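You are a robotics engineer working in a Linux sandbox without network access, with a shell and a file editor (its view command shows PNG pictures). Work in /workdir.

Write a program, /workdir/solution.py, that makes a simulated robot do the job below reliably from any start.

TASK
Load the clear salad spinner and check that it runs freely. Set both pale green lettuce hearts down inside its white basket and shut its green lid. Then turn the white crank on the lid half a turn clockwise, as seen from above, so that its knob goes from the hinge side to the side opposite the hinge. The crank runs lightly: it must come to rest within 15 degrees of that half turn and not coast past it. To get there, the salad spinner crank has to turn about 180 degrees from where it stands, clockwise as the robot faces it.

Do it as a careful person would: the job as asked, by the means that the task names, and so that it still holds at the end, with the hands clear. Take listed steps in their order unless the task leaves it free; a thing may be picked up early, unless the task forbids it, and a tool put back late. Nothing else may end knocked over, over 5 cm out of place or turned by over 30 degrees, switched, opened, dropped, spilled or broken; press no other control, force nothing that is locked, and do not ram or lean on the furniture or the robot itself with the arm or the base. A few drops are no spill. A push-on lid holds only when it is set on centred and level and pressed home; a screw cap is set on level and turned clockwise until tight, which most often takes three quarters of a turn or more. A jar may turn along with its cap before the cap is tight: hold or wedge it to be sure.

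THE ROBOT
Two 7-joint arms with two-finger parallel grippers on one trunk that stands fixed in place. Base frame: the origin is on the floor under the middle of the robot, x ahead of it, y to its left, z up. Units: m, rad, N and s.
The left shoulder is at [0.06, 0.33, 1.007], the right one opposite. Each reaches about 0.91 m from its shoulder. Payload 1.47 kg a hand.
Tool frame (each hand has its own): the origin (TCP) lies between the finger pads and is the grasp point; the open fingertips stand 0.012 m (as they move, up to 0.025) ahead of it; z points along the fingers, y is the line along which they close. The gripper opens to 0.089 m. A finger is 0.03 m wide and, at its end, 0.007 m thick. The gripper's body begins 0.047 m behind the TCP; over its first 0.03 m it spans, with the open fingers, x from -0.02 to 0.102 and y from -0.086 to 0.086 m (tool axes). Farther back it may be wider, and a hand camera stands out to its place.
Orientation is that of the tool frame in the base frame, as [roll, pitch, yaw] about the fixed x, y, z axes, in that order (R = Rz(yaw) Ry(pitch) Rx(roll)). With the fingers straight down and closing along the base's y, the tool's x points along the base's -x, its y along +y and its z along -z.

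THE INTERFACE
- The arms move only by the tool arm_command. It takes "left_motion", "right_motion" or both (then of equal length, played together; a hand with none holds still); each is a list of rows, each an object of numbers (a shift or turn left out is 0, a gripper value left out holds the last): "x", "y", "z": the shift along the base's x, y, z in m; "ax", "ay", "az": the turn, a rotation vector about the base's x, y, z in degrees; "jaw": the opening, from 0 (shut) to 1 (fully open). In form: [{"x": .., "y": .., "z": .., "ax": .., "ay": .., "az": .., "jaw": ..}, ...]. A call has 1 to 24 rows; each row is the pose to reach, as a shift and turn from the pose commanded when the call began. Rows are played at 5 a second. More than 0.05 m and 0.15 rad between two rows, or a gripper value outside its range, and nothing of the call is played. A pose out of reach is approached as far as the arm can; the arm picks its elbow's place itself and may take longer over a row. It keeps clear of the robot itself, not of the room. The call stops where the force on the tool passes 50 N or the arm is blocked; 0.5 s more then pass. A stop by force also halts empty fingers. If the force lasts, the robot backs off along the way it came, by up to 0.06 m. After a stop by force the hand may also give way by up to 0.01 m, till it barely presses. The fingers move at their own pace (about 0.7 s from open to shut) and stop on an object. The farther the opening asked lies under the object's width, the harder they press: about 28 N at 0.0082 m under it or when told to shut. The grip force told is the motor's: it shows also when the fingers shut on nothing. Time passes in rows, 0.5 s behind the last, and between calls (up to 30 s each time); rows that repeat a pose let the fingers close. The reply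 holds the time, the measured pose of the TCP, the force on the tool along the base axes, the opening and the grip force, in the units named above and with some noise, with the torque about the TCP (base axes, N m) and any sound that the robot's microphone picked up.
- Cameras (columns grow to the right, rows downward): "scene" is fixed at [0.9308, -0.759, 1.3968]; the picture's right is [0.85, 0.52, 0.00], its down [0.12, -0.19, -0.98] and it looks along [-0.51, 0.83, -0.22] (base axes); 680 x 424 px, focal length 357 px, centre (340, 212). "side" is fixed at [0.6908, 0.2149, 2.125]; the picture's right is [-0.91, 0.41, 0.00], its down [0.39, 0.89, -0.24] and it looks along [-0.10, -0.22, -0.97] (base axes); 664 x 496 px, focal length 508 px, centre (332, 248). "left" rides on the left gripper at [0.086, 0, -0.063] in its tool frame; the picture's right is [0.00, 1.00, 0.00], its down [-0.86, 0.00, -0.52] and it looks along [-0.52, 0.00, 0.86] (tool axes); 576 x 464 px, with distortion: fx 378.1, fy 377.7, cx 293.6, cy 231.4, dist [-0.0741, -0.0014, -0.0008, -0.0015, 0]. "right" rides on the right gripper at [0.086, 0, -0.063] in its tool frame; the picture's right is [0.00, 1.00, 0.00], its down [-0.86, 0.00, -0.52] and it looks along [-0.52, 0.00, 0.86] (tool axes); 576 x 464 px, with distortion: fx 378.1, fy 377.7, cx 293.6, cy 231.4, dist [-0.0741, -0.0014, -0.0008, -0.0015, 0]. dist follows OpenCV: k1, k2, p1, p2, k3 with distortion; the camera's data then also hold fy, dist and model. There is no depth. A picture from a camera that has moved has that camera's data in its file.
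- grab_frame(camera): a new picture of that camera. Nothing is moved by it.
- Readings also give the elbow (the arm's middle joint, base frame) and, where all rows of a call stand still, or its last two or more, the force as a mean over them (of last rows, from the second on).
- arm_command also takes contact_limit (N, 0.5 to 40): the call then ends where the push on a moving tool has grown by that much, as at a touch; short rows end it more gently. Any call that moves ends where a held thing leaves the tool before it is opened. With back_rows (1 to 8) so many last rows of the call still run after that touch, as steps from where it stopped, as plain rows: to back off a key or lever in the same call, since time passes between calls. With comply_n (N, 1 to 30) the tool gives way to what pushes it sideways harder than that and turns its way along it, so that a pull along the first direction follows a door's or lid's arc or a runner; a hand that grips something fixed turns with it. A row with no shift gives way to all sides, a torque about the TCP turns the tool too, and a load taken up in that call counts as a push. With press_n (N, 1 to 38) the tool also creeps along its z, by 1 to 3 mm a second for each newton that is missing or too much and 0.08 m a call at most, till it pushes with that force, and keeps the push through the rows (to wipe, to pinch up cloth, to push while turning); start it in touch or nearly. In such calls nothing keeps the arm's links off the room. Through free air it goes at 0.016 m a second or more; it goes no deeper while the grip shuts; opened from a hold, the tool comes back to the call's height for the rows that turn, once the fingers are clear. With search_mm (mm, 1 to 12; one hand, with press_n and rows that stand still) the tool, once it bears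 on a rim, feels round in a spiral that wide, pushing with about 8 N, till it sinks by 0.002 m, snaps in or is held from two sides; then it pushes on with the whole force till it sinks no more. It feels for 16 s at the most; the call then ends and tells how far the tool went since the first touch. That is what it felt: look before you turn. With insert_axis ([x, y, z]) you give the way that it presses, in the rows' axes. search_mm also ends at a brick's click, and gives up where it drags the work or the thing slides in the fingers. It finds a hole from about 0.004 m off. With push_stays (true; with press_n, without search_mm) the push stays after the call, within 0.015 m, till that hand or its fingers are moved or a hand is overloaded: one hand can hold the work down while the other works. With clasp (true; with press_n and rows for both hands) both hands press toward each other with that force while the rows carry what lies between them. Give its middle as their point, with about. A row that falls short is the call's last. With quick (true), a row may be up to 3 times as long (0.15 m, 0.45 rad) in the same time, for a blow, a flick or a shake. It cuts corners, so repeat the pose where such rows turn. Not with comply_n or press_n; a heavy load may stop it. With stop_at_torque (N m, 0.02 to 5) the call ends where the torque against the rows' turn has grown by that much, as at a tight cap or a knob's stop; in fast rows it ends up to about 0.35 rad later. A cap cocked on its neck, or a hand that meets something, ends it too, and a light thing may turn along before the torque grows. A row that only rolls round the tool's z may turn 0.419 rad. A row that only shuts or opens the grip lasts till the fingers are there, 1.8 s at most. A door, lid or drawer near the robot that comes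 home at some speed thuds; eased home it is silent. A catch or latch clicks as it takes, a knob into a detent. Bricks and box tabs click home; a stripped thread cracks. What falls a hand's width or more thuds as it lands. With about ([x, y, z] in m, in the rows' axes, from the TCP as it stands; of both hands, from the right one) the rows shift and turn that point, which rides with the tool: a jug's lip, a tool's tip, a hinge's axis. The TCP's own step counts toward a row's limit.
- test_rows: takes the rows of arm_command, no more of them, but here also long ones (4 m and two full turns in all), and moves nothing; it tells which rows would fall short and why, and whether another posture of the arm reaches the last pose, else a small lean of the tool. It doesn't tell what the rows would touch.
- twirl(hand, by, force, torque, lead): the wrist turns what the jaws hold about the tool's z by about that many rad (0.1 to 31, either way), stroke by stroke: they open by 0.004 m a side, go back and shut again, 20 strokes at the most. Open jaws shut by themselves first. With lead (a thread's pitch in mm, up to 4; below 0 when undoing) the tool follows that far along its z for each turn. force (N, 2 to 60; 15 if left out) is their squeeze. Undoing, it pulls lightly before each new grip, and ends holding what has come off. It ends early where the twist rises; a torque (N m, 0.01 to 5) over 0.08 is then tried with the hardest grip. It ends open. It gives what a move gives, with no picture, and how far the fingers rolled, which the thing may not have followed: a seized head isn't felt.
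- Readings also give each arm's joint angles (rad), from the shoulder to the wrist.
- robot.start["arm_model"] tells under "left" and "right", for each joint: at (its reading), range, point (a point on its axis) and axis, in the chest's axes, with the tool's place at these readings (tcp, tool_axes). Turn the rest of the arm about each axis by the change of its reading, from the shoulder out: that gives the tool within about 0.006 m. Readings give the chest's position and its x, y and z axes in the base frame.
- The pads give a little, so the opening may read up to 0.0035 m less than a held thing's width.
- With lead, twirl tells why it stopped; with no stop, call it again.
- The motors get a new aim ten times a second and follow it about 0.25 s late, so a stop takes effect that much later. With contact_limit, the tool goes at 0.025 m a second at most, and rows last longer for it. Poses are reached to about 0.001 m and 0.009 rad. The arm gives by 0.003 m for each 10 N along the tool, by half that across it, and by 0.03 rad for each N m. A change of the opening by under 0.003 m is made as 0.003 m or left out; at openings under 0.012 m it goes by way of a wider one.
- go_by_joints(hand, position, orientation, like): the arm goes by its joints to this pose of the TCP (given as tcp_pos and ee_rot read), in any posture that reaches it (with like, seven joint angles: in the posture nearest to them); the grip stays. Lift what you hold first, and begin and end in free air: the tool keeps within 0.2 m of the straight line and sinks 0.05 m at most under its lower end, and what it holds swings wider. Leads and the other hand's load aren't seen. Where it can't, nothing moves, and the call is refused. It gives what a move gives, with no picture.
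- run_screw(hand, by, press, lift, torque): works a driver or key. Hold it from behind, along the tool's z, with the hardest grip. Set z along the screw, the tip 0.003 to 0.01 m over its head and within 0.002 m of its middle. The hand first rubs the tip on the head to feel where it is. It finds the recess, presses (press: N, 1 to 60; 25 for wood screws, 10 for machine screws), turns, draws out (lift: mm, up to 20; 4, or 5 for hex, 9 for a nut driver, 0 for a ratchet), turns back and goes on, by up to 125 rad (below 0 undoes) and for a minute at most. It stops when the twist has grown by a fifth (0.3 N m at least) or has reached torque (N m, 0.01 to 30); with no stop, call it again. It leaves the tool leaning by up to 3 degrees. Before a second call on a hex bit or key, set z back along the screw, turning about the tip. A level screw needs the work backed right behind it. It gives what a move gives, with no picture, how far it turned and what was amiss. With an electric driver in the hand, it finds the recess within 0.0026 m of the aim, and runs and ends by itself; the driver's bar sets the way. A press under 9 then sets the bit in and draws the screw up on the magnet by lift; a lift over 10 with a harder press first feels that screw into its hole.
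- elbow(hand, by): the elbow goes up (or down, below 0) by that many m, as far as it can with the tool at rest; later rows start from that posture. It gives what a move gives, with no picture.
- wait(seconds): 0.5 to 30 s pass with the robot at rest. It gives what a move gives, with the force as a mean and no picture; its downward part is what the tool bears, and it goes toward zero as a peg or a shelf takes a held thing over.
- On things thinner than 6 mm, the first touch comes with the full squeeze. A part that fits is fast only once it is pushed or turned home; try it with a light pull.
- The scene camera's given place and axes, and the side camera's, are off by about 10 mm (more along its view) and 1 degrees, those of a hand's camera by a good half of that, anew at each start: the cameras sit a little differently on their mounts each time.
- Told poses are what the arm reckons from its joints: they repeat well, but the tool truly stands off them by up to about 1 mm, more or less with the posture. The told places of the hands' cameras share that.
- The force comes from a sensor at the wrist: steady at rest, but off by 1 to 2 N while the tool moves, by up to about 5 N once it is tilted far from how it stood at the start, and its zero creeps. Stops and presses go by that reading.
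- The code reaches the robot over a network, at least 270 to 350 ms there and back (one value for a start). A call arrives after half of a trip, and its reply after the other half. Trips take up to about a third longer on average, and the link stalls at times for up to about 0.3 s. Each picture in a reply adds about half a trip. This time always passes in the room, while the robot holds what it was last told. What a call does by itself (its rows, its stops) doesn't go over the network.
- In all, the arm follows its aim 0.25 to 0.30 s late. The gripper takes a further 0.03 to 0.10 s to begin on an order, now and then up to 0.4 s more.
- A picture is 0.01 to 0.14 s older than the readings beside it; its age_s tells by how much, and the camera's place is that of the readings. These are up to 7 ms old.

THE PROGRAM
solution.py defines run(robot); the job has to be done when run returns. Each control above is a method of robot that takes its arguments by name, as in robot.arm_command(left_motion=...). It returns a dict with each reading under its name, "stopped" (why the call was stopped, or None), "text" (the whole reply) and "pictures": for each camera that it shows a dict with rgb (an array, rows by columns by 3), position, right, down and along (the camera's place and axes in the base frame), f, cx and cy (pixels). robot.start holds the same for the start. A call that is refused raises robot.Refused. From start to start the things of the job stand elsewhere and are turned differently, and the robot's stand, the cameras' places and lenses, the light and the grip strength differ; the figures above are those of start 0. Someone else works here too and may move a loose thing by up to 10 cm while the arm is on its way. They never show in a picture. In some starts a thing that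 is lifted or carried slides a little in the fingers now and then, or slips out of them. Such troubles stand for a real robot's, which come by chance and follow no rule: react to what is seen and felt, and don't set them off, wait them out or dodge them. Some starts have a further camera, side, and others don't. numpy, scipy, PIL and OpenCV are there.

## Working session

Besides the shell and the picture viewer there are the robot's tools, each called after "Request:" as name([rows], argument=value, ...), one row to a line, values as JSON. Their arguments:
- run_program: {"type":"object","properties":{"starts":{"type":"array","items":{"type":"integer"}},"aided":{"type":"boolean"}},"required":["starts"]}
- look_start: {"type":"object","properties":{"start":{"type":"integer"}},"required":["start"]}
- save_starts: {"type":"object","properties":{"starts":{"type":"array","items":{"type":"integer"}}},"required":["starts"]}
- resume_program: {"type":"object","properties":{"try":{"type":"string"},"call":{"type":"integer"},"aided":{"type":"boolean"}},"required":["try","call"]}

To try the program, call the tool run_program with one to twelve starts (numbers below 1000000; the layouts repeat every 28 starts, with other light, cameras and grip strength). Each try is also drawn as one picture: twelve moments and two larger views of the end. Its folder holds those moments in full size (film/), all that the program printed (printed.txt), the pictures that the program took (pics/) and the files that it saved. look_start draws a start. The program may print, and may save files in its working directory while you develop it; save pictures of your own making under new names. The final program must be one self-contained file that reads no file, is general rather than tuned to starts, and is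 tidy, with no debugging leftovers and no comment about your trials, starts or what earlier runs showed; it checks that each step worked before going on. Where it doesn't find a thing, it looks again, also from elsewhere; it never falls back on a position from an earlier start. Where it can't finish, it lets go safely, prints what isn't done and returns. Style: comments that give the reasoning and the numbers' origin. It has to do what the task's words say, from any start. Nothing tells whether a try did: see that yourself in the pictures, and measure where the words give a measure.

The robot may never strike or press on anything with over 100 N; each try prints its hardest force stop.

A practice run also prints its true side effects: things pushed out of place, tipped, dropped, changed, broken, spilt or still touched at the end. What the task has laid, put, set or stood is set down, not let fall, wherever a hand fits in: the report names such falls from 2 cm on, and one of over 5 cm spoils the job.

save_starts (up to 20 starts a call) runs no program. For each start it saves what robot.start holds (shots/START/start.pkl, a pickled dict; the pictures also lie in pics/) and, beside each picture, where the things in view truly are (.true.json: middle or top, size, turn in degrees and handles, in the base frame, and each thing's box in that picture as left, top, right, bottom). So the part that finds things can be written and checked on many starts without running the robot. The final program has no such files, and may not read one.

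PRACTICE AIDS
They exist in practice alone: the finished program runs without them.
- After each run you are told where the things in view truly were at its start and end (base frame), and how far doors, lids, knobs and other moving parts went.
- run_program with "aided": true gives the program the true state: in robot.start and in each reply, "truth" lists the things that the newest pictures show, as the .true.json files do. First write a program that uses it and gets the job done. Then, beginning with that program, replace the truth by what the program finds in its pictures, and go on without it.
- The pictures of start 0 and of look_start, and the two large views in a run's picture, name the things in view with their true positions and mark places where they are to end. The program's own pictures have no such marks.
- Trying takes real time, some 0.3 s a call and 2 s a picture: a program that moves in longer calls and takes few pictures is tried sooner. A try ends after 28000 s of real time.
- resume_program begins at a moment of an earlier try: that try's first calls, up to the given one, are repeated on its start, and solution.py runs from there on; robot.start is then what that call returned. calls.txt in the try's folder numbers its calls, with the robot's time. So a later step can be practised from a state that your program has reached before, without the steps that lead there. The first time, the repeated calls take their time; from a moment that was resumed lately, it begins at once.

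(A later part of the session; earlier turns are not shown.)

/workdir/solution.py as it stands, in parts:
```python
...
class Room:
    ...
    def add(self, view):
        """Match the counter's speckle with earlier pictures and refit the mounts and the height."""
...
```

```bash
cd /workdir; sed -n 1250,1600p solution.py
```

```text
                self.laid = 0

    def choose(self, heart):
        """The best grasp on a heart that the arm can follow all the way, with its shaft into the basket."""
        others = [other for other in self.inside if other is not heart]
        for grasp in plan_grasps(self.arms, heart, others + self.outside, self.spinner, self.clutter, self.failed)[:12]:
            self.make_way(grasp.arm)
            if grasp.arm.can_follow([grasp.hover, grasp.pose]):
                for shaft in itertools.islice(plan_setting_down(grasp, others, self.spinner, self.failed), 3):
                    if grasp.arm.can_follow([grasp.hover, *shaft]):
                        return grasp, shaft
        return None

    def wedge_round(self, hearts):
        """Work the open fingers down round one of these hearts in the basket; what lies in their way gives."""
        plan = next(filter(None, map(self.choose, sorted(hearts, key=lambda heart: -heart.area))), None)
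        if plan is None:
            raise Trouble('no grasp reaches the heart')
        grasp = plan[0]
        self.failed.append(grasp.pose)
        self.travel(grasp.arm, grasp.hover, grasp.opening)
        grasp.arm.follow([grasp.pose], contact_limit=6, step=0.01)
        # Any higher, and the fingertips would only pinch the heart's back.
        if grasp.arm.pose[2] - grasp.pose[2] > 0.012:
            grasp.arm.go([grasp.hover], step=0.015)
            raise Slip('the fingers did not get down beside the heart')
        return plan

    def reach_for(self, heart):
        """Put the open fingers round a heart on the counter, following it if it is moved meanwhile."""
        for attempt in range(6):
            view = self.look_down(self.nearest(heart.centre), heart.centre, 0.27, heart.centre + ring(0.04, 4))
            self.clutter.carve([view], self.spinner)
            seen = closest(hearts_on_counter(view, self.spinner), heart.centre)
            if seen is None or np.linalg.norm(seen.centre - heart.centre) > 0.16:
                raise Trouble('a heart is no longer where it was')
            moved, heart = np.linalg.norm(seen.centre - heart.centre), seen
            if moved > 0.03:
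                continue
            plan = self.choose(heart)
            if plan is None:
                self.nudge(heart)
                continue
            grasp = plan[0]
            arm = grasp.arm
            self.travel(arm, grasp.hover, grasp.opening)
            # A heart that lay still since the last attempt needs no further looks, which its brown spot can upset.
            settled = attempt > 0 and moved < 0.003
            if not (settled or self.still_there(arm, heart)):
                continue
            touched = arm.follow([grasp.pose], contact_limit=2.5, step=0.01)
            # A touch within 6 mm of the goal still leaves the pads on the heart's middle.
            short = np.linalg.norm((arm.pose - grasp.pose)[:3])
            if touched:
                arm.go([backed(arm.pose, 0.003)])
            if short < 0.006 and (settled or self.still_there(arm, heart)):
                return plan
            if short >= 0.006:
                self.failed.append(grasp.pose)
            aside = self.draw_clear(arm, heart) if 0.006 <= short < HEART_RADIUS else np.zeros(3)
            arm.go([shifted(grasp.hover, aside)], step=0.02)
        raise Trouble('the fingers did not get round the heart')

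    def nudge(self, heart):
        """Push a heart that no grasp reaches, as one that lies along the bowl's wall, to where it has room."""
        for arm, poses in plan_nudges(self.arms, heart, self.spinner, self.clutter)[:8]:
            self.make_way(arm)
            if arm.can_follow(poses):
                self.travel(arm, poses[0], 0.0)
                # A heart slides under less than 1 N, so anything firmer ends the push.
                if not arm.follow([poses[1]], contact_limit=2.5, step=0.01):
                    arm.follow([poses[2]], contact_limit=3, step=0.004)
                    arm.go([arm.pose + poses[3] - poses[2]])
                arm.go([backed(arm.pose, HOVER)], step=0.02)
                return
        raise Trouble('no grasp reaches the heart')

    def draw_clear(self, arm, heart):
        """A finger has landed on something low beside the heart: slide the heart, caged, toward its freer side."""
        def room(way):
            spots = heart.centre + np.outer((0.03, 0.045, 0.06), way) - 0.01 * UP
            return np.minimum(self.clutter.distance(spots), self.spinner.distance(spots)).sum()
        across, start = toward(heading_of(axes_of(arm.pose)[:, 1])), arm.pose
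        way = max((across, -across), key=room)
        # The finger's 0.008 m to the heart, and then enough for a finger to pass behind it.
        arm.follow([shifted(start, 0.03 * way)], contact_limit=2.5, step=0.003)
        arm.go([shifted(arm.pose, -0.004 * way)])
        return (arm.pose - start)[:3]

    def still_there(self, arm, heart):
        """Whether a new picture shows lettuce within the heart's outline, as far as the fingers let it be seen."""
        view = arm.look(learn=False)
        spots = heart.centre + 0.75 * (heart.outline - heart.centre)
        share = view.sample(lettuce_mask(view, self.spinner), spots)[view.sample(view.clear, spots)]
        return len(share) > 0 and share.mean() > 0.6  # sheen and shade take up to a third

    def squeeze(self, arm):
        """Close on the heart with about 6 N: over ten times its weight, and under the 7 N that dent soft food."""
        stiffness = 2400  # N/m, of the gripper and the lettuce together
        step = 0.0031  # just over the least that the gripper makes
        opening = arm.reading('width')
        while opening > 0.031:  # no heart is narrower
            opening -= step
            force = arm.grip(opening)
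            if 0.7 < force < 4.5:
                # A whole further step would press too hard; a finer one has to start from a step wider.
                arm.jaw(opening + step)
                opening -= (6 - force) / stiffness
                force = arm.grip(opening)
            if force > 3.5:
                return
        raise Slip('the fingers closed on no heart')

    def hold(self, arm):
        if arm.reading('gripper_force') < 1:
            raise Slip('the heart slipped out of the fingers')

    def carry(self, grasp, shaft):
        """Take the heart, lower it until the basket bears it, and let go."""
        arm = grasp.arm
        retreat = [grasp.hover]
        try:
            self.squeeze(arm)
            arm.go([lifted(grasp)], step=0.02)
            self.hold(arm)
            if grasp.in_basket:
                arm.go([shaft[-2]], step=0.015)
            else:
                retreat = []
                self.travel(arm, shaft[0], load=grasp.load, step=0.03)
            retreat = shaft[::-1]
            self.hold(arm)
            below = [pose for pose in shaft if pose[2] < arm.pose[2] - 0.01]
            # The last 0.012 m and as much again slowly, since a stop takes effect 0.25 s late.
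            if not arm.follow([*below[:-1], shifted(shaft[-1], 0.012 * UP)], contact_limit=2, step=0.01):
                arm.follow([shifted(shaft[-1], -0.012 * UP)], contact_limit=2, step=0.002)
            self.hold(arm)
            # Any higher than half a heart, and the hand has met the bowl; a heart on the other one may stay there.
            if arm.pose[2] - shaft[-1][2] > 0.02 and not grasp.in_basket:
                self.failed.append(shaft[-1])
                raise Trouble('the heart met something above the floor of the basket')
        except (Trouble, self.robot.Refused):
            if arm.reading('gripper_force') > 1 and not grasp.in_basket:
                self.rise(arm, retreat)
                self.put_back(grasp)
                retreat = [grasp.hover]
            raise
        finally:
            arm.jaw(min(arm.reading('width') + 0.01, grasp.opening))
            self.rise(arm, retreat)

    def rise(self, arm, poses):
        """Go up through those of the poses that lie above the hand."""
        above = [pose for pose in poses if pose[2] > arm.pose[2] + 0.005]
        if above:
            arm.go(above, step=0.015)

    def put_back(self, grasp):
        """Set a heart that is still held down where it came from or, with no way there, on what lies under it."""
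        arm, goal = grasp.arm, grasp.pose
        try:
            self.travel(arm, grasp.hover, load=grasp.load, step=0.03)
        except Slip:
            raise
        except Trouble:
            goal = np.r_[arm.pose[:2], goal[2], arm.pose[3:]]
        arm.follow([shifted(goal, -0.005 * UP)], contact_limit=2, step=0.01)

    # The lid

    def shut_lid(self):
        self.retrying(self.work_lid, 8)

    def work_lid(self):
        """Do the next part of shutting, going by the angle at which the lid is seen."""
        arm = self.nearest(self.spinner.centre)
        view = self.look_at_lid(arm, [self.spinner.angle, *range(0, 101, 10)])
        try:
            if self.spinner.angle > 70:
                self.pull_lid(arm, view)
            elif self.spinner.angle > 8:
                self.lower_lid(arm, view)
            else:
                return self.press_lid(arm)
        except Trouble:
            arm.jaw(0.076)
            self.back_out(arm, 0.06)
            raise
        return False

    def pull_lid(self, arm, view):
        """Grip the tab across its width and draw the lid over to 60 degrees, where the hinge's friction holds it.

        The tab's faces can't be reached while it stands upright.  The hand turns along with the lid,
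        since a tab that has to twist between the pads works its way out.
        """
        def stroke(pitch):
            return np.array([backed(make_pose(self.spinner.with_lid_at(angle).on_lid([TAB_END - 0.006, 0, 0.002]),
                                              self.spinner.hinge, pitch + 0.65 * (self.spinner.angle - angle)), 0.004)
                             for angle in np.linspace(self.spinner.angle, 60, 11)])
        # The lowest pitch in reach keeps the wrist from bending backward.
        pitch = next((p for p in range(70, 121, 5) if arm.spare(stroke(p)).min() > 0.012), 120)
        self.travel(arm, backed(stroke(pitch)[0], 0.12), 0.08)
        self.confirm_lid(arm, view)
        poses = stroke(pitch)
        arm.go([backed(poses[0], 0.05)])
        arm.go([poses[0]], contact_limit=4, step=0.01)
        if arm.jaw(TAB_WIDTH - 0.003) < 3:
            raise Trouble('the fingers closed on no tab')
        arm.go(poses[1:])
        self.spinner = self.spinner.with_lid_at(60)
        arm.jaw(0.076)
        arm.go([backed(poses[-1], 0.09)], step=0.02)

    def confirm_lid(self, arm, wide):
        """Check from close by that the tab is where the wide picture had it, and refine that with both."""
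        close, before = arm.look(learn=False), self.spinner
        seen = track_spinner(before, close, [before.angle])
        if seen and np.linalg.norm(seen.on_lid([TAB_END, 0, 0]) - before.on_lid([TAB_END, 0, 0])) > 0.015:
            self.spinner = seen
            raise Trouble('the spinner has moved')
        # Alone, the close picture shows too little of the lid to tell which way it faces.
        self.spinner = fit_spinner(self.room, [wide, close], [before.state]) or before

    def lower_lid(self, arm, view):
        """Cage the tab loosely by its faces and ease the lid down onto its catch.

        The upper finger pushes at first; below about 35 degrees the lid would fall, and rests on the lower one.
        With a pitch of 58 degrees the tab stays within 32 degrees of the fingers all the way,
        where it takes up 0.021 m of the 0.03 m opening.
        """
        side = min((1, -1), key=lambda s: abs(self.spinner.hinge + 90 * s - arm.outward(self.spinner.centre)))

        def cage(angle):
            place = self.spinner.with_lid_at(angle).on_lid([TAB_END - 0.006, 0, 0.002])
            return backed(make_pose(place, self.spinner.hinge + 90 * side, 0, -58 * side), 0.016)
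        self.travel(arm, backed(cage(self.spinner.angle), 0.1), 0.06)
        self.confirm_lid(arm, view)
        arm.go([cage(self.spinner.angle)], contact_limit=4, step=0.01)
        arm.jaw(0.03)
        # The catch bears the lid at 2.5 degrees.
        arm.go([cage(angle) for angle in np.arange(self.spinner.angle - 3, 8, -3)] + [cage(8)])
        arm.go([cage(3)], step=0.005)
        self.spinner = self.spinner.with_lid_at(2.5)
        arm.jaw(0.055)
        arm.go([backed(cage(3), 0.08)], step=0.02)

    def press_lid(self, arm):
        """Press the lid through its catch, no harder than it takes.

        The spot is 0.1 m from the middle: near the catch, yet over the bowl's foot so that nothing tips.
        """
        spot = self.spinner.centre - 0.1 * toward(self.spinner.hinge) + LID_TOP * UP
        pose = lean_to_reach(arm, make_pose(spot + 0.07 * UP, arm.outward(spot)), 0.012)
        axes = axes_of(pose)
        # The TCP's place when the lowest corner of the shut fingertips meets the shut lid.
        seated = backed(np.r_[spot + 0.015 * abs(axes[2, 0]) * UP, pose[3:]], tip_length(0))
        above, near = shifted(seated, 0.04 * UP), shifted(seated, 0.018 * UP)
        self.travel(arm, above, 0.0)

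        def feel():
            arm.follow([near], contact_limit=3, step=0.01)
            arm.follow([shifted(seated, -0.008 * UP)], contact_limit=3, step=0.002)
            return arm.pose[2] - seated[2]
        rise = feel()
        for force in (12, 24, 36):
            # The catch's 0.012 m and up to a millimetre of give for each newton, so slowly that the stop comes in time.
            depth = 0.012 + 0.001 * force
            arm.command([{'z': -depth * row / 20} for row in range(1, 25)], arm.pose[5], contact_limit=force)
            # A lid that only rests on its catch stands 0.01 m higher at this spot.
            rise = feel()
            if rise < 0.005:
                break
        arm.go([above], step=0.02)
        if abs(rise) > 0.005:
            raise Trouble('the lid did not go home')
        self.spinner = self.spinner.with_lid_at(0)
        return True

    # The crank

    def turn_crank(self):
        self.retrying(self.work_crank, 10)

    def work_crank(self):
        """Measure how far the crank has come; if that isn't half a turn, move it on."""
        arm = self.nearest(self.spinner.centre)
        for height, back in ((0.3, 0.02), (0.34, 0.06)):
            middle = self.spinner.centre + LID_TOP * UP - back * toward(self.spinner.hinge)
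            view = self.look_down(arm, middle, height)
            knob = find_knob(self.spinner, view) if self.track(view, [0]) else None
            if knob is not None:
                break
        else:
            self.look_at_lid(arm, [0])
            raise Trouble("the crank's knob was not found")
        # Counted from the hinge, so that it holds even if the bowl has turned on the counter.
        self.turned += wrap(self.spinner.hinge - knob - self.turned)
        if abs(self.turned - 180) < 5:
            return True
        # Clockwise from above, headings fall.  Aim a degree short rather than past the mark.
        for share in (1, 0.5, 0.25):
            turn = -(179 - self.turned) * share
            for arm, poses, opening in plan_strokes(self.arms, self.spinner, knob, turn)[:6]:
                above = lean_to_reach(arm, shifted(poses[0], 0.06 * way_out(poses[0])), 0.01)
                self.make_way(arm)
                if arm.can_follow([above, *poses]):
                    self.stroke(arm, above, poses, opening)
                    self.turned -= turn
                    return False
        raise Trouble('no stroke reaches the knob')

    def stroke(self, arm, above, poses, opening):
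        self.travel(arm, above, opening + 0.02)
        try:
            arm.go([poses[0]], contact_limit=3, step=0.01)
            arm.jaw(opening)
            # At 15 degrees a second the basket's friction stops the crank as soon as the push ends.
            arm.go(poses[1:], step=0.0033, contact_limit=10)
        finally:
            arm.jaw(opening + 0.02)
            with contextlib.suppress(Trouble):
                arm.follow([lean_to_reach(arm, shifted(arm.pose, 0.06 * way_out(arm.pose)), 0.01)], step=0.02)


def run(robot):
    job = Job(robot)
    try:
        job.run()
    except (Trouble, robot.Refused) as trouble:
        print(f'Stopped: {trouble}.')
    try:
        job.withdraw()
    except (Trouble, robot.Refused) as trouble:
        print(f'The hands could not be taken home: {trouble}.')
    print(f'Not done: {"; ".join(job.undone)}.' if job.undone else
          'Done: both hearts are in the basket, the lid is shut and the crank has made half a turn.')
```

```bash
cd /workdir; python - <<'E'
import ast,re
s=open('solution.py').read()
t=ast.parse(s)
names=set()
for n in ast.walk(t):
    if isinstance(n,(ast.FunctionDef,ast.ClassDef)): names.add(n.name)
for n in t.body:
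    if isinstance(n,ast.Assign):
        for x in ast.walk(n.targets[0]):
            if isinstance(x,ast.Name): names.add(x.id)
    if isinstance(n,(ast.Import,ast.ImportFrom)):
        for a in n.names: names.add(a.asname or a.name)
for n in sorted(names):
    if len(re.findall(r'\b'+n+r'\b',s))<2: print('unused',n)
print(re.findall(r'open\(|pickle|truth|imwrite|np\.load',s))
E
```

```text
[]
```

Request:
run_program(starts=[2016])

```text
start 2016: the program ran to its end; ended at 281 s after 137 calls; force stops 0; side effects: none; picture: runs/041_start2016/film.png
truly, at the start (base frame, m): lettuce heart middle [0.534, 0.386, 0.932], turned -85.0 degrees; salad spinner basket inside top [0.65, -0.05, 0.926], turned -90.0 degrees; lettuce heart middle [0.631, -0.226, 0.93], turned 162.0 degrees; salad spinner lid middle [0.782, -0.05, 1.172], turned to 90.0 degrees (shut 0.0, open 100.0); salad spinner crank middle [0.808, -0.05, 1.137], turned to -90.0 degrees (shut 0.0, open 360.0)
truly, at the end (base frame, m): lettuce heart middle [0.683, -0.072, 0.948], turned -89.0 degrees; salad spinner basket inside top [0.651, -0.05, 0.926], turned -51.0 degrees; lettuce heart middle [0.615, -0.038, 0.946], turned 177.0 degrees; salad spinner lid middle [0.647, -0.05, 1.044], turned to -0.0 degrees (shut 0.0, open 100.0); salad spinner crank middle [0.62, -0.049, 1.07], turned to 90.4 degrees (shut 0.0, open 360.0)
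truly, parts that move: salad spinner lid turns from 0 (shut) to 100 (open) degrees: 90 at the start, -0 to 90 on the way, -0 at the end; salad spinner crank turns from 0 (shut) to 360 (open) degrees: -90 at the start, -90 to 90.4 on the way, 90.4 at the end; salad spinner basket turns from 0 (shut) to 360 (open) degrees: -0 at the start, -4 to 681 on the way, 681 at the end; peninsula top drawer slides from 0 (shut) to 408 (open) mm: 0 at the start, 0 to 0 on the way, 0 at the end; dumpling press lever turns from 0 (shut) to 105 (open) degrees: 105 at the start, 105 to 105 on the way, 105 at the end; coffee mill crank turns from 0 (shut) to 360 (open) degrees: 0 at the start, 0 to 0 on the way, 0 at the end; coffee mill drawer slides from 0 (shut) to 75 (open) mm: 0 at the start, 0 to 0 on the way, 0 at the end; nutcracker lever turns from 0 (shut) to 105 (open) degrees: 105 at the start, 105 to 105 on the way, 105 at the end
Done: both hearts are in the basket, the lid is shut and the crank has made half a turn.
```

Request:
run_program(starts=[3000,3001,3002,3003,3004,3005,3006,3007,3008,3009,3010,3011])

```text
start 3000: the program ran to its end; ended at 284 s after 138 calls; force stops 0; side effects: none; picture: runs/042_start3000/film.png
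truly, at the start (base frame, m): lettuce heart middle [0.643, 0.357, 0.932], turned -23.0 degrees; salad spinner basket inside top [0.65, 0.0, 0.926], turned -90.0 degrees; lettuce heart middle [0.532, -0.425, 0.93], turned 130.0 degrees; salad spinner lid middle [0.782, 0.0, 1.172], turned to 90.0 degrees (shut 0.0, open 100.0); salad spinner crank middle [0.808, 0.0, 1.137], turned to -90.0 degrees (shut 0.0, open 360.0)
truly, at the end (base frame, m): lettuce heart middle [0.689, -0.018, 0.948], turned 12.0 degrees; salad spinner basket inside top [0.65, 0.0, 0.926], turned -53.0 degrees; lettuce heart middle [0.617, 0.009, 0.946], turned -158.0 degrees; salad spinner lid middle [0.646, 0.0, 1.044], turned to -0.0 degrees (shut 0.0, open 100.0); salad spinner crank middle [0.618, 0.0, 1.07], turned to 90.5 degrees (shut 0.0, open 360.0)
truly, parts that move: salad spinner lid turns from 0 (shut) to 100 (open) degrees: 90 at the start, -0 to 90 on the way, -0 at the end; salad spinner crank turns from 0 (shut) to 360 (open) degrees: -90 at the start, -90 to 90.5 on the way, 90.5 at the end; salad spinner basket turns from 0 (shut) to 360 (open) degrees: -0 at the start, -7.6 to 683.1 on the way, 683.1 at the end; coffee mill crank turns from 0 (shut) to 360 (open) degrees: 0 at the start, 0 to 0 on the way, 0 at the end; coffee mill drawer slides from 0 (shut) to 75 (open) mm: 0 at the start, 0 to 0 on the way, 0 at the end; peninsula top drawer slides from 0 (shut) to 408 (open) mm: 0 at the start, 0 to 0 on the way, 0 at the end; peninsula third drawer slides from 0 (shut) to 408 (open) mm: 0 at the start, 0 to 0 on the way, 0 at the end; dumpling press lever turns from 0 (shut) to 105 (open) degrees: 105 at the start, 105 to 105 on the way, 105 at the end
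Done: both hearts are in the basket, the lid is shut and the crank has made half a turn.

start 3001: the program ran to its end; ended at 276 s after 138 calls; force stops 0; side effects: none; picture: runs/042_start3001/film.png
truly, at the start (base frame, m): lettuce heart middle [0.517, 0.352, 0.932], turned -144.0 degrees; salad spinner basket inside top [0.65, 0.05, 0.926], turned -90.0 degrees; lettuce heart middle [0.583, -0.331, 0.93], turned -40.0 degrees; salad spinner lid middle [0.782, 0.05, 1.172], turned to 90.0 degrees (shut 0.0, open 100.0); salad spinner crank middle [0.808, 0.05, 1.137], turned to -90.0 degrees (shut 0.0, open 360.0)
truly, at the end (base frame, m): lettuce heart middle [0.624, 0.026, 0.948], turned -82.0 degrees; salad spinner basket inside top [0.65, 0.05, 0.926], turned -59.0 degrees; lettuce heart middle [0.687, 0.066, 0.946], turned 35.0 degrees; salad spinner lid middle [0.646, 0.05, 1.044], turned to -0.0 degrees (shut 0.0, open 100.0); salad spinner crank middle [0.619, 0.05, 1.07], turned to 90.4 degrees (shut 0.0, open 360.0)
truly, parts that move: salad spinner lid turns from 0 (shut) to 100 (open) degrees: 90 at the start, -0 to 90 on the way, -0 at the end; salad spinner crank turns from 0 (shut) to 360 (open) degrees: -90 at the start, -90 to 90.4 on the way, 90.4 at the end; salad spinner basket turns from 0 (shut) to 360 (open) degrees: -0 at the start, -1.3 to 689.3 on the way, 689.3 at the end; peninsula top drawer slides from 0 (shut) to 408 (open) mm: 0 at the start, 0 to 0 on the way, 0 at the end; peninsula third drawer slides from 0 (shut) to 408 (open) mm: 0 at the start, 0 to 0 on the way, 0 at the end; coffee mill crank turns from 0 (shut) to 360 (open) degrees: 0 at the start, 0 to 0 on the way, 0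 at the end; coffee mill drawer slides from 0 (shut) to 75 (open) mm: 0 at the start, 0 to 0 on the way, 0 at the end; nutcracker lever turns from 0 (shut) to 105 (open) degrees: 105 at the start, 105 to 105 on the way, 105 at the end
Done: both hearts are in the basket, the lid is shut and the crank has made half a turn.

start 3002: the program ran to its end; ended at 293 s after 144 calls; force stops 0; side effects: none; picture: runs/042_start3002/film.png
truly, at the start (base frame, m): lettuce heart middle [0.691, 0.28, 0.932], turned -46.0 degrees; salad spinner basket inside top [0.65, 0.0, 0.926], turned -90.0 degrees; lettuce heart middle [0.547, -0.395, 0.93], turned 172.0 degrees; salad spinner lid middle [0.782, 0.0, 1.172], turned to 90.0 degrees (shut 0.0, open 100.0); salad spinner crank middle [0.808, 0.0, 1.137], turned to -90.0 degrees (shut 0.0, open 360.0)
truly, at the end (base frame, m): lettuce heart middle [0.681, -0.028, 0.949], turned -25.0 degrees; salad spinner basket inside top [0.65, 0.0, 0.926], turned -64.0 degrees; lettuce heart middle [0.617, 0.016, 0.946], turned -166.0 degrees; salad spinner lid middle [0.646, 0.0, 1.044], turned to -0.0 degrees (shut 0.0, open 100.0); salad spinner crank middle [0.618, 0.001, 1.07], turned to 90.8 degrees (shut 0.0, open 360.0)
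truly, parts that move: salad spinner lid turns from 0 (shut) to 100 (open) degrees: 90 at the start, -0 to 90 on the way, -0 at the end; salad spinner crank turns from 0 (shut) to 360 (open) degrees: -90 at the start, -90 to 90.8 on the way, 90.8 at the end; salad spinner basket turns from 0 (shut) to 360 (open) degrees: -0 at the start, -0 to 693.5 on the way, 693.5 at the end; coffee mill crank turns from 0 (shut) to 360 (open) degrees: 0 at the start, 0 to 0 on the way, 0 at the end; coffee mill drawer slides from 0 (shut) to 75 (open) mm: 0 at the start, 0 to 0 on the way, 0 at the end; peninsula top drawer slides from 0 (shut) to 408 (open) mm: 0 at the start, 0 to 0 on the way, 0 at the end; peninsula third drawer slides from 0 (shut) to 408 (open) mm: 0 at the start, 0 to 0 on the way, 0 at the end; dumpling press lever turns from 0 (shut) to 105 (open) degrees: 105 at the start, 105 to 105 on the way, 105 at the end
Done: both hearts are in the basket, the lid is shut and the crank has made half a turn.

start 3003: the program ran to its end; ended at 283 s after 139 calls; force stops 0; side effects: none; picture: runs/042_start3003/film.png
truly, at the start (base frame, m): lettuce heart middle [0.694, 0.339, 0.932], turned -10.0 degrees; salad spinner basket inside top [0.65, -0.1, 0.926], turned -90.0 degrees; lettuce heart middle [0.558, -0.368, 0.93], turned 138.0 degrees; salad spinner lid middle [0.782, -0.1, 1.172], turned to 90.0 degrees (shut 0.0, open 100.0); salad spinner crank middle [0.808, -0.1, 1.137], turned to -90.0 degrees (shut 0.0, open 360.0)
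truly, at the end (base frame, m): lettuce heart middle [0.695, -0.09, 0.95], turned -10.0 degrees; salad spinner basket inside top [0.65, -0.099, 0.926], turned -59.0 degrees; lettuce heart middle [0.621, -0.105, 0.946], turned 154.0 degrees; salad spinner lid middle [0.646, -0.099, 1.044], turned to -0.0 degrees (shut 0.0, open 100.0); salad spinner crank middle [0.619, -0.099, 1.07], turned to 91.1 degrees (shut 0.0, open 360.0)
truly, parts that move: salad spinner lid turns from 0 (shut) to 100 (open) degrees: 90 at the start, -0 to 90 on the way, -0 at the end; salad spinner crank turns from 0 (shut) to 360 (open) degrees: -90 at the start, -90 to 91.1 on the way, 91.1 at the end; salad spinner basket turns from 0 (shut) to 360 (open) degrees: -0 at the start, -0.7 to 689.3 on the way, 689.3 at the end; coffee mill crank turns from 0 (shut) to 360 (open) degrees: 0 at the start, 0 to 0 on the way, 0 at the end; coffee mill drawer slides from 0 (shut) to 75 (open) mm: 0 at the start, 0 to 0 on the way, 0 at the end; peninsula top drawer slides from 0 (shut) to 408 (open) mm: 0 at the start, 0 to 0 on the way, 0 at the end; peninsula third drawer slides from 0 (shut) to 408 (open) mm: 0 at the start, 0 to 0 on the way, 0 at the end; dumpling press lever turns from 0 (shut) to 105 (open) degrees: 105 at the start, 105 to 105 on the way, 105 at the end
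Done: both hearts are in the basket, the lid is shut and the crank has made half a turn.

start 3004: the program ran to its end; ended at 410 s after 212 calls; force stops 0; side effects: none; picture: runs/042_start3004/film.png
truly, at the start (base frame, m): lettuce heart middle [0.618, 0.408, 0.932], turned -4.0 degrees; salad spinner basket inside top [0.65, 0.05, 0.926], turned -90.0 degrees; lettuce heart middle [0.73, -0.423, 0.93], turned 86.0 degrees; salad spinner lid middle [0.782, 0.05, 1.172], turned to 90.0 degrees (shut 0.0, open 100.0); salad spinner crank middle [0.808, 0.05, 1.137], turned to -90.0 degrees (shut 0.0, open 360.0)
truly, at the end (base frame, m): lettuce heart middle [0.637, 0.03, 0.948], turned 31.0 degrees; salad spinner basket inside top [0.65, 0.05, 0.926], turned -64.0 degrees; lettuce heart middle [0.647, 0.091, 0.946], turned 136.0 degrees; salad spinner lid middle [0.646, 0.05, 1.044], turned to -0.0 degrees (shut 0.0, open 100.0); salad spinner crank middle [0.619, 0.05, 1.07], turned to 90.8 degrees (shut 0.0, open 360.0)
truly, parts that move: salad spinner lid turns from 0 (shut) to 100 (open) degrees: 90 at the start, -0 to 90 on the way, -0 at the end; salad spinner crank turns from 0 (shut) to 360 (open) degrees: -90 at the start, -90 to 90.8 on the way, 90.8 at the end; salad spinner basket turns from 0 (shut) to 360 (open) degrees: -0 at the start, -0 to 693.6 on the way, 693.6 at the end; coffee mill crank turns from 0 (shut) to 360 (open) degrees: 0 at the start, 0 to 0 on the way, 0 at the end; nutcracker lever turns from 0 (shut) to 105 (open) degrees: 105 at the start, 105 to 105 on the way, 105 at the end; coffee mill drawer slides from 0 (shut) to 75 (open) mm: 0 at the start, 0 to 0 on the way, 0 at the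 end; dumpling press lever turns from 0 (shut) to 105 (open) degrees: 105 at the start, 105 to 105 on the way, 105 at the end; peninsula top drawer slides from 0 (shut) to 408 (open) mm: 0 at the start, 0 to 0 on the way, 0 at the end
Trying again: what the right hand held slipped out of its fingers
Done: both hearts are in the basket, the lid is shut and the crank has made half a turn.

start 3005: the program ran to its end; ended at 371 s after 197 calls; force stops 0; side effects: none; picture: runs/042_start3005/film.png
truly, at the start (base frame, m): lettuce heart middle [0.661, 0.248, 0.932], turned 12.0 degrees; salad spinner basket inside top [0.65, 0.0, 0.926], turned -90.0 degrees; lettuce heart middle [0.578, -0.458, 0.93], turned 141.0 degrees; salad spinner lid middle [0.782, 0.0, 1.172], turned to 90.0 degrees (shut 0.0, open 100.0); salad spinner crank middle [0.808, 0.0, 1.137], turned to -90.0 degrees (shut 0.0, open 360.0)
truly, at the end (base frame, m): lettuce heart middle [0.686, -0.017, 0.948], turned -1.0 degrees; salad spinner basket inside top [0.649, 0.0, 0.926], turned -67.0 degrees; lettuce heart middle [0.618, 0.018, 0.946], turned -167.0 degrees; salad spinner lid middle [0.645, 0.0, 1.044], turned to -0.0 degrees (shut 0.0, open 100.0); salad spinner crank middle [0.618, 0.001, 1.07], turned to 91.5 degrees (shut 0.0, open 360.0)
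truly, parts that move: salad spinner lid turns from 0 (shut) to 100 (open) degrees: 90 at the start, -0 to 90 on the way, -0 at the end; salad spinner crank turns from 0 (shut) to 360 (open) degrees: -90 at the start, -90 to 91.5 on the way, 91.5 at the end; salad spinner basket turns from 0 (shut) to 360 (open) degrees: -0 at the start, -0 to 697.3 on the way, 697.3 at the end; peninsula top drawer slides from 0 (shut) to 408 (open) mm: 0 at the start, 0 to 0 on the way, 0 at the end; dumpling press lever turns from 0 (shut) to 105 (open) degrees: 105 at the start, 105 to 105 on the way, 105 at the end; coffee mill drawer slides from 0 (shut) to 75 (open) mm: 0 at the start, 0 to 0 on the way, 0 at the end; peninsula third drawer slides from 0 (shut) to 408 (open) mm: 0 at the start, 0 to 0 on the way, 0 at the end; coffee mill crank turns from 0 (shut) to 360 (open) degrees: 0 at the start, 0 to 0 on the way, 0 at the end
Trying again: what the left hand held slipped out of its fingers
Done: both hearts are in the basket, the lid is shut and the crank has made half a turn.

start 3006: the program ran to its end; ended at 320 s after 160 calls; force stops 0; side effects: none; picture: runs/042_start3006/film.png
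truly, at the start (base frame, m): lettuce heart middle [0.648, 0.375, 0.932], turned 153.0 degrees; salad spinner basket inside top [0.65, 0.05, 0.926], turned -90.0 degrees; lettuce heart middle [0.562, -0.215, 0.93], turned -25.0 degrees; salad spinner lid middle [0.782, 0.05, 1.172], turned to 90.0 degrees (shut 0.0, open 100.0); salad spinner crank middle [0.808, 0.05, 1.137], turned to -90.0 degrees (shut 0.0, open 360.0)
truly, at the end (base frame, m): lettuce heart middle [0.68, 0.023, 0.948], turned -169.0 degrees; salad spinner basket inside top [0.65, 0.049, 0.926], turned -59.0 degrees; lettuce heart middle [0.625, 0.064, 0.946], turned 23.0 degrees; salad spinner lid middle [0.646, 0.05, 1.044], turned to -0.0 degrees (shut 0.0, open 100.0); salad spinner crank middle [0.619, 0.05, 1.07], turned to 90.2 degrees (shut 0.0, open 360.0)
truly, parts that move: salad spinner lid turns from 0 (shut) to 100 (open) degrees: 90 at the start, -0 to 90 on the way, -0 at the end; salad spinner crank turns from 0 (shut) to 360 (open) degrees: -90 at the start, -90 to 90.2 on the way, 90.2 at the end; salad spinner basket turns from 0 (shut) to 360 (open) degrees: -0 at the start, -0.5 to 688.2 on the way, 688.2 at the end; coffee mill crank turns from 0 (shut) to 360 (open) degrees: 0 at the start, 0 to 0 on the way, 0 at the end; coffee mill drawer slides from 0 (shut) to 75 (open) mm: 0 at the start, 0 to 0 on the way, 0 at the end; peninsula top drawer slides from 0 (shut) to 408 (open) mm: 0 at the start, 0 to 0 on the way, 0 at the end; peninsula third drawer slides from 0 (shut) to 408 (open) mm: 0 at the start, 0 to 0 on the way, 0 at the end; dumpling press lever turns from 0 (shut) to 105 (open) degrees: 105 at the start, 105 to 105 on the way, 105 at the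 end
Trying again: what the left hand held slipped out of its fingers
Done: both hearts are in the basket, the lid is shut and the crank has made half a turn.

start 3007: the program ran to its end; ended at 278 s after 137 calls; force stops 0; side effects: none; picture: runs/042_start3007/film.png
truly, at the start (base frame, m): lettuce heart middle [0.582, 0.491, 0.932], turned -110.0 degrees; salad spinner basket inside top [0.65, 0.05, 0.926], turned -90.0 degrees; lettuce heart middle [0.534, -0.342, 0.93], turned 67.0 degrees; salad spinner lid middle [0.782, 0.05, 1.172], turned to 90.0 degrees (shut 0.0, open 100.0); salad spinner crank middle [0.808, 0.05, 1.137], turned to -90.0 degrees (shut 0.0, open 360.0)
truly, at the end (base frame, m): lettuce heart middle [0.612, 0.033, 0.948], turned -125.0 degrees; salad spinner basket inside top [0.649, 0.051, 0.926], turned -65.0 degrees; lettuce heart middle [0.676, 0.033, 0.946], turned 107.0 degrees; salad spinner lid middle [0.646, 0.051, 1.044], turned to -0.0 degrees (shut 0.0, open 100.0); salad spinner crank middle [0.618, 0.052, 1.07], turned to 91.3 degrees (shut 0.0, open 360.0)
truly, parts that move: salad spinner lid turns from 0 (shut) to 100 (open) degrees: 90 at the start, -0 to 90 on the way, -0 at the end; salad spinner crank turns from 0 (shut) to 360 (open) degrees: -90 at the start, -90 to 91.3 on the way, 91.3 at the end; salad spinner basket turns from 0 (shut) to 360 (open) degrees: -0 at the start, -0.5 to 694.1 on the way, 694.1 at the end; coffee mill crank turns from 0 (shut) to 360 (open) degrees: 0 at the start, 0 to 0 on the way, 0 at the end; coffee mill drawer slides from 0 (shut) to 75 (open) mm: 0 at the start, 0 to 0 on the way, 0 at the end; peninsula top drawer slides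 from 0 (shut) to 408 (open) mm: 0 at the start, 0 to 0 on the way, 0 at the end; dumpling press lever turns from 0 (shut) to 105 (open) degrees: 105 at the start, 105 to 105 on the way, 105 at the end; nutcracker lever turns from 0 (shut) to 105 (open) degrees: 105 at the start, 105 to 105 on the way, 105 at the end
Done: both hearts are in the basket, the lid is shut and the crank has made half a turn.

start 3008: the program ran to its end; ended at 297 s after 143 calls; force stops 0; side effects: none; picture: runs/042_start3008/film.png
truly, at the start (base frame, m): lettuce heart middle [0.664, 0.388, 0.932], turned 170.0 degrees; salad spinner basket inside top [0.65, 0.0, 0.926], turned -90.0 degrees; lettuce heart middle [0.641, -0.485, 0.93], turned 119.0 degrees; salad spinner lid middle [0.782, 0.0, 1.172], turned to 90.0 degrees (shut 0.0, open 100.0); salad spinner crank middle [0.808, 0.0, 1.137], turned to -90.0 degrees (shut 0.0, open 360.0)
truly, at the end (base frame, m): lettuce heart middle [0.615, 0.013, 0.948], turned -155.0 degrees; salad spinner basket inside top [0.65, 0.001, 0.926], turned -53.0 degrees; lettuce heart middle [0.674, -0.026, 0.946], turned 160.0 degrees; salad spinner lid middle [0.646, 0.001, 1.044], turned to -0.0 degrees (shut 0.0, open 100.0); salad spinner crank middle [0.618, 0.001, 1.07], turned to 89.5 degrees (shut 0.0, open 360.0)
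truly, parts that move: salad spinner lid turns from 0 (shut) to 100 (open) degrees: 90 at the start, -0 to 90 on the way, -0 at the end; salad spinner crank turns from 0 (shut) to 360 (open) degrees: -90 at the start, -90 to 89.5 on the way, 89.5 at the end; salad spinner basket turns from 0 (shut) to 360 (open) degrees: -0 at the start, -1.3 to 682.8 on the way, 682.8 at the end; dumpling press lever turns from 0 (shut) to 105 (open) degrees: 105 at the start, 105 to 105 on the way, 105 at the end; peninsula top drawer slides from 0 (shut) to 408 (open) mm: 0 at the start, 0 to 0 on the way, 0 at the end; peninsula third drawer slides from 0 (shut) to 408 (open) mm: 0 at the start, 0 to 0 on the way, 0 at the end; coffee mill crank turns from 0 (shut) to 360 (open) degrees: 0 at the start, 0 to 0 on the way, 0 at the end; coffee mill drawer slides from 0 (shut) to 75 (open) mm: 0 at the start, 0 to 0 on the way, 0 at the end
Done: both hearts are in the basket, the lid is shut and the crank has made half a turn.

start 3009: the program ran to its end; ended at 298 s after 146 calls; force stops 0; side effects: none; picture: runs/042_start3009/film.png
truly, at the start (base frame, m): lettuce heart middle [0.551, 0.206, 0.932], turned 140.0 degrees; salad spinner basket inside top [0.65, 0.0, 0.926], turned -90.0 degrees; lettuce heart middle [0.598, -0.48, 0.93], turned 72.0 degrees; salad spinner lid middle [0.782, 0.0, 1.172], turned to 90.0 degrees (shut 0.0, open 100.0); salad spinner crank middle [0.808, 0.0, 1.137], turned to -90.0 degrees (shut 0.0, open 360.0)
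truly, at the end (base frame, m): lettuce heart middle [0.656, 0.028, 0.948], turned -160.0 degrees; salad spinner basket inside top [0.65, 0.0, 0.926], turned -59.0 degrees; lettuce heart middle [0.664, -0.032, 0.946], turned 124.0 degrees; salad spinner lid middle [0.646, 0.0, 1.044], turned to -0.0 degrees (shut 0.0, open 100.0); salad spinner crank middle [0.618, 0.0, 1.07], turned to 89.9 degrees (shut 0.0, open 360.0)
truly, parts that move: salad spinner lid turns from 0 (shut) to 100 (open) degrees: 90 at the start, -0 to 90.1 on the way, -0 at the end; salad spinner crank turns from 0 (shut) to 360 (open) degrees: -90 at the start, -90 to 89.9 on the way, 89.9 at the end; salad spinner basket turns from 0 (shut) to 360 (open) degrees: -0 at the start, -0 to 689 on the way, 689 at the end; peninsula top drawer slides from 0 (shut) to 408 (open) mm: 0 at the start, 0 to 0 on the way, 0 at the end; peninsula third drawer slides from 0 (shut) to 408 (open) mm: 0 at the start, 0 to 0 on the way, 0 at the end; dumpling press lever turns from 0 (shut) to 105 (open) degrees: 105 at the start, 105 to 105 on the way, 105 at the end; coffee mill drawer slides from 0 (shut) to 75 (open) mm: 0 at the start, 0 to 0 on the way, 0 at the end; coffee mill crank turns from 0 (shut) to 360 (open) degrees: 0 at the start, 0 to 0 on the way, 0 at the end
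Done: both hearts are in the basket, the lid is shut and the crank has made half a turn.

start 3010: the program ran to its end; ended at 284 s after 136 calls; force stops 0; side effects: none; picture: runs/042_start3010/film.png
truly, at the start (base frame, m): lettuce heart middle [0.662, 0.244, 0.932], turned 105.0 degrees; salad spinner basket inside top [0.65, 0.0, 0.926], turned -90.0 degrees; lettuce heart middle [0.537, -0.448, 0.93], turned -83.0 degrees; salad spinner lid middle [0.782, 0.0, 1.172], turned to 90.0 degrees (shut 0.0, open 100.0); salad spinner crank middle [0.808, 0.0, 1.137], turned to -90.0 degrees (shut 0.0, open 360.0)
truly, at the end (base frame, m): lettuce heart middle [0.659, 0.039, 0.948], turned 118.0 degrees; salad spinner basket inside top [0.65, 0.001, 0.926], turned -55.0 degrees; lettuce heart middle [0.618, -0.018, 0.946], turned 34.0 degrees; salad spinner lid middle [0.646, 0.001, 1.044], turned to -0.0 degrees (shut 0.0, open 100.0); salad spinner crank middle [0.619, 0.0, 1.07], turned to 89.1 degrees (shut 0.0, open 360.0)
truly, parts that move: salad spinner lid turns from 0 (shut) to 100 (open) degrees: 90 at the start, -0 to 90 on the way, -0 at the end; salad spinner crank turns from 0 (shut) to 360 (open) degrees: -90 at the start, -90 to 89.1 on the way, 89.1 at the end; salad spinner basket turns from 0 (shut) to 360 (open) degrees: -0 at the start, -0 to 685.1 on the way, 685.1 at the end; peninsula top drawer slides from 0 (shut) to 408 (open) mm: 0 at the start, 0 to 0 on the way, 0 at the end; dumpling press lever turns from 0 (shut) to 105 (open) degrees: 105 at the start, 105 to 105 on the way, 105 at the end; coffee mill drawer slides from 0 (shut) to 75 (open) mm: 0 at the start, 0 to 0 on the way,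 0 at the end; peninsula third drawer slides from 0 (shut) to 408 (open) mm: 0 at the start, 0 to 0 on the way, 0 at the end; coffee mill crank turns from 0 (shut) to 360 (open) degrees: 0 at the start, 0 to 0 on the way, 0 at the end
Done: both hearts are in the basket, the lid is shut and the crank has made half a turn.

start 3011: the program ran to its end; ended at 274 s after 136 calls; force stops 0; side effects: none; picture: runs/042_start3011/film.png
truly, at the start (base frame, m): lettuce heart middle [0.518, 0.346, 0.932], turned -132.0 degrees; salad spinner basket inside top [0.65, -0.05, 0.926], turned -90.0 degrees; lettuce heart middle [0.612, -0.398, 0.93], turned -3.0 degrees; salad spinner lid middle [0.782, -0.05, 1.172], turned to 90.0 degrees (shut 0.0, open 100.0); salad spinner crank middle [0.808, -0.05, 1.137], turned to -90.0 degrees (shut 0.0, open 360.0)
truly, at the end (base frame, m): lettuce heart middle [0.637, -0.08, 0.948], turned -148.0 degrees; salad spinner basket inside top [0.649, -0.05, 0.926], turned -52.0 degrees; lettuce heart middle [0.648, -0.009, 0.946], turned 57.0 degrees; salad spinner lid middle [0.645, -0.05, 1.044], turned to -0.0 degrees (shut 0.0, open 100.0); salad spinner crank middle [0.618, -0.051, 1.07], turned to 89.0 degrees (shut 0.0, open 360.0)
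truly, parts that move: salad spinner lid turns from 0 (shut) to 100 (open) degrees: 90 at the start, -0 to 90 on the way, -0 at the end; salad spinner crank turns from 0 (shut) to 360 (open) degrees: -90 at the start, -90 to 89 on the way, 89 at the end; salad spinner basket turns from 0 (shut) to 360 (open) degrees: -0 at the start, -0 to 682.4 on the way, 682.4 at the end; peninsula top drawer slides from 0 (shut) to 408 (open) mm: 0 at the start, 0 to 0 on the way, 0 at the end; peninsula third drawer slides from 0 (shut) to 408 (open) mm: 0 at the start, 0 to 0 on the way, 0 at the end; dumpling press lever turns from 0 (shut) to 105 (open) degrees: 105 at the start, 105 to 105 on the way, 105 at the end; coffee mill crank turns from 0 (shut) to 360 (open) degrees: 0 at the start, 0 to 0 on the way, 0 at the end; coffee mill drawer slides from 0 (shut) to 75 (open) mm: 0 at the start, 0 to 0 on the way, 0 at the end
Done: both hearts are in the basket, the lid is shut and the crank has made half a turn.
```

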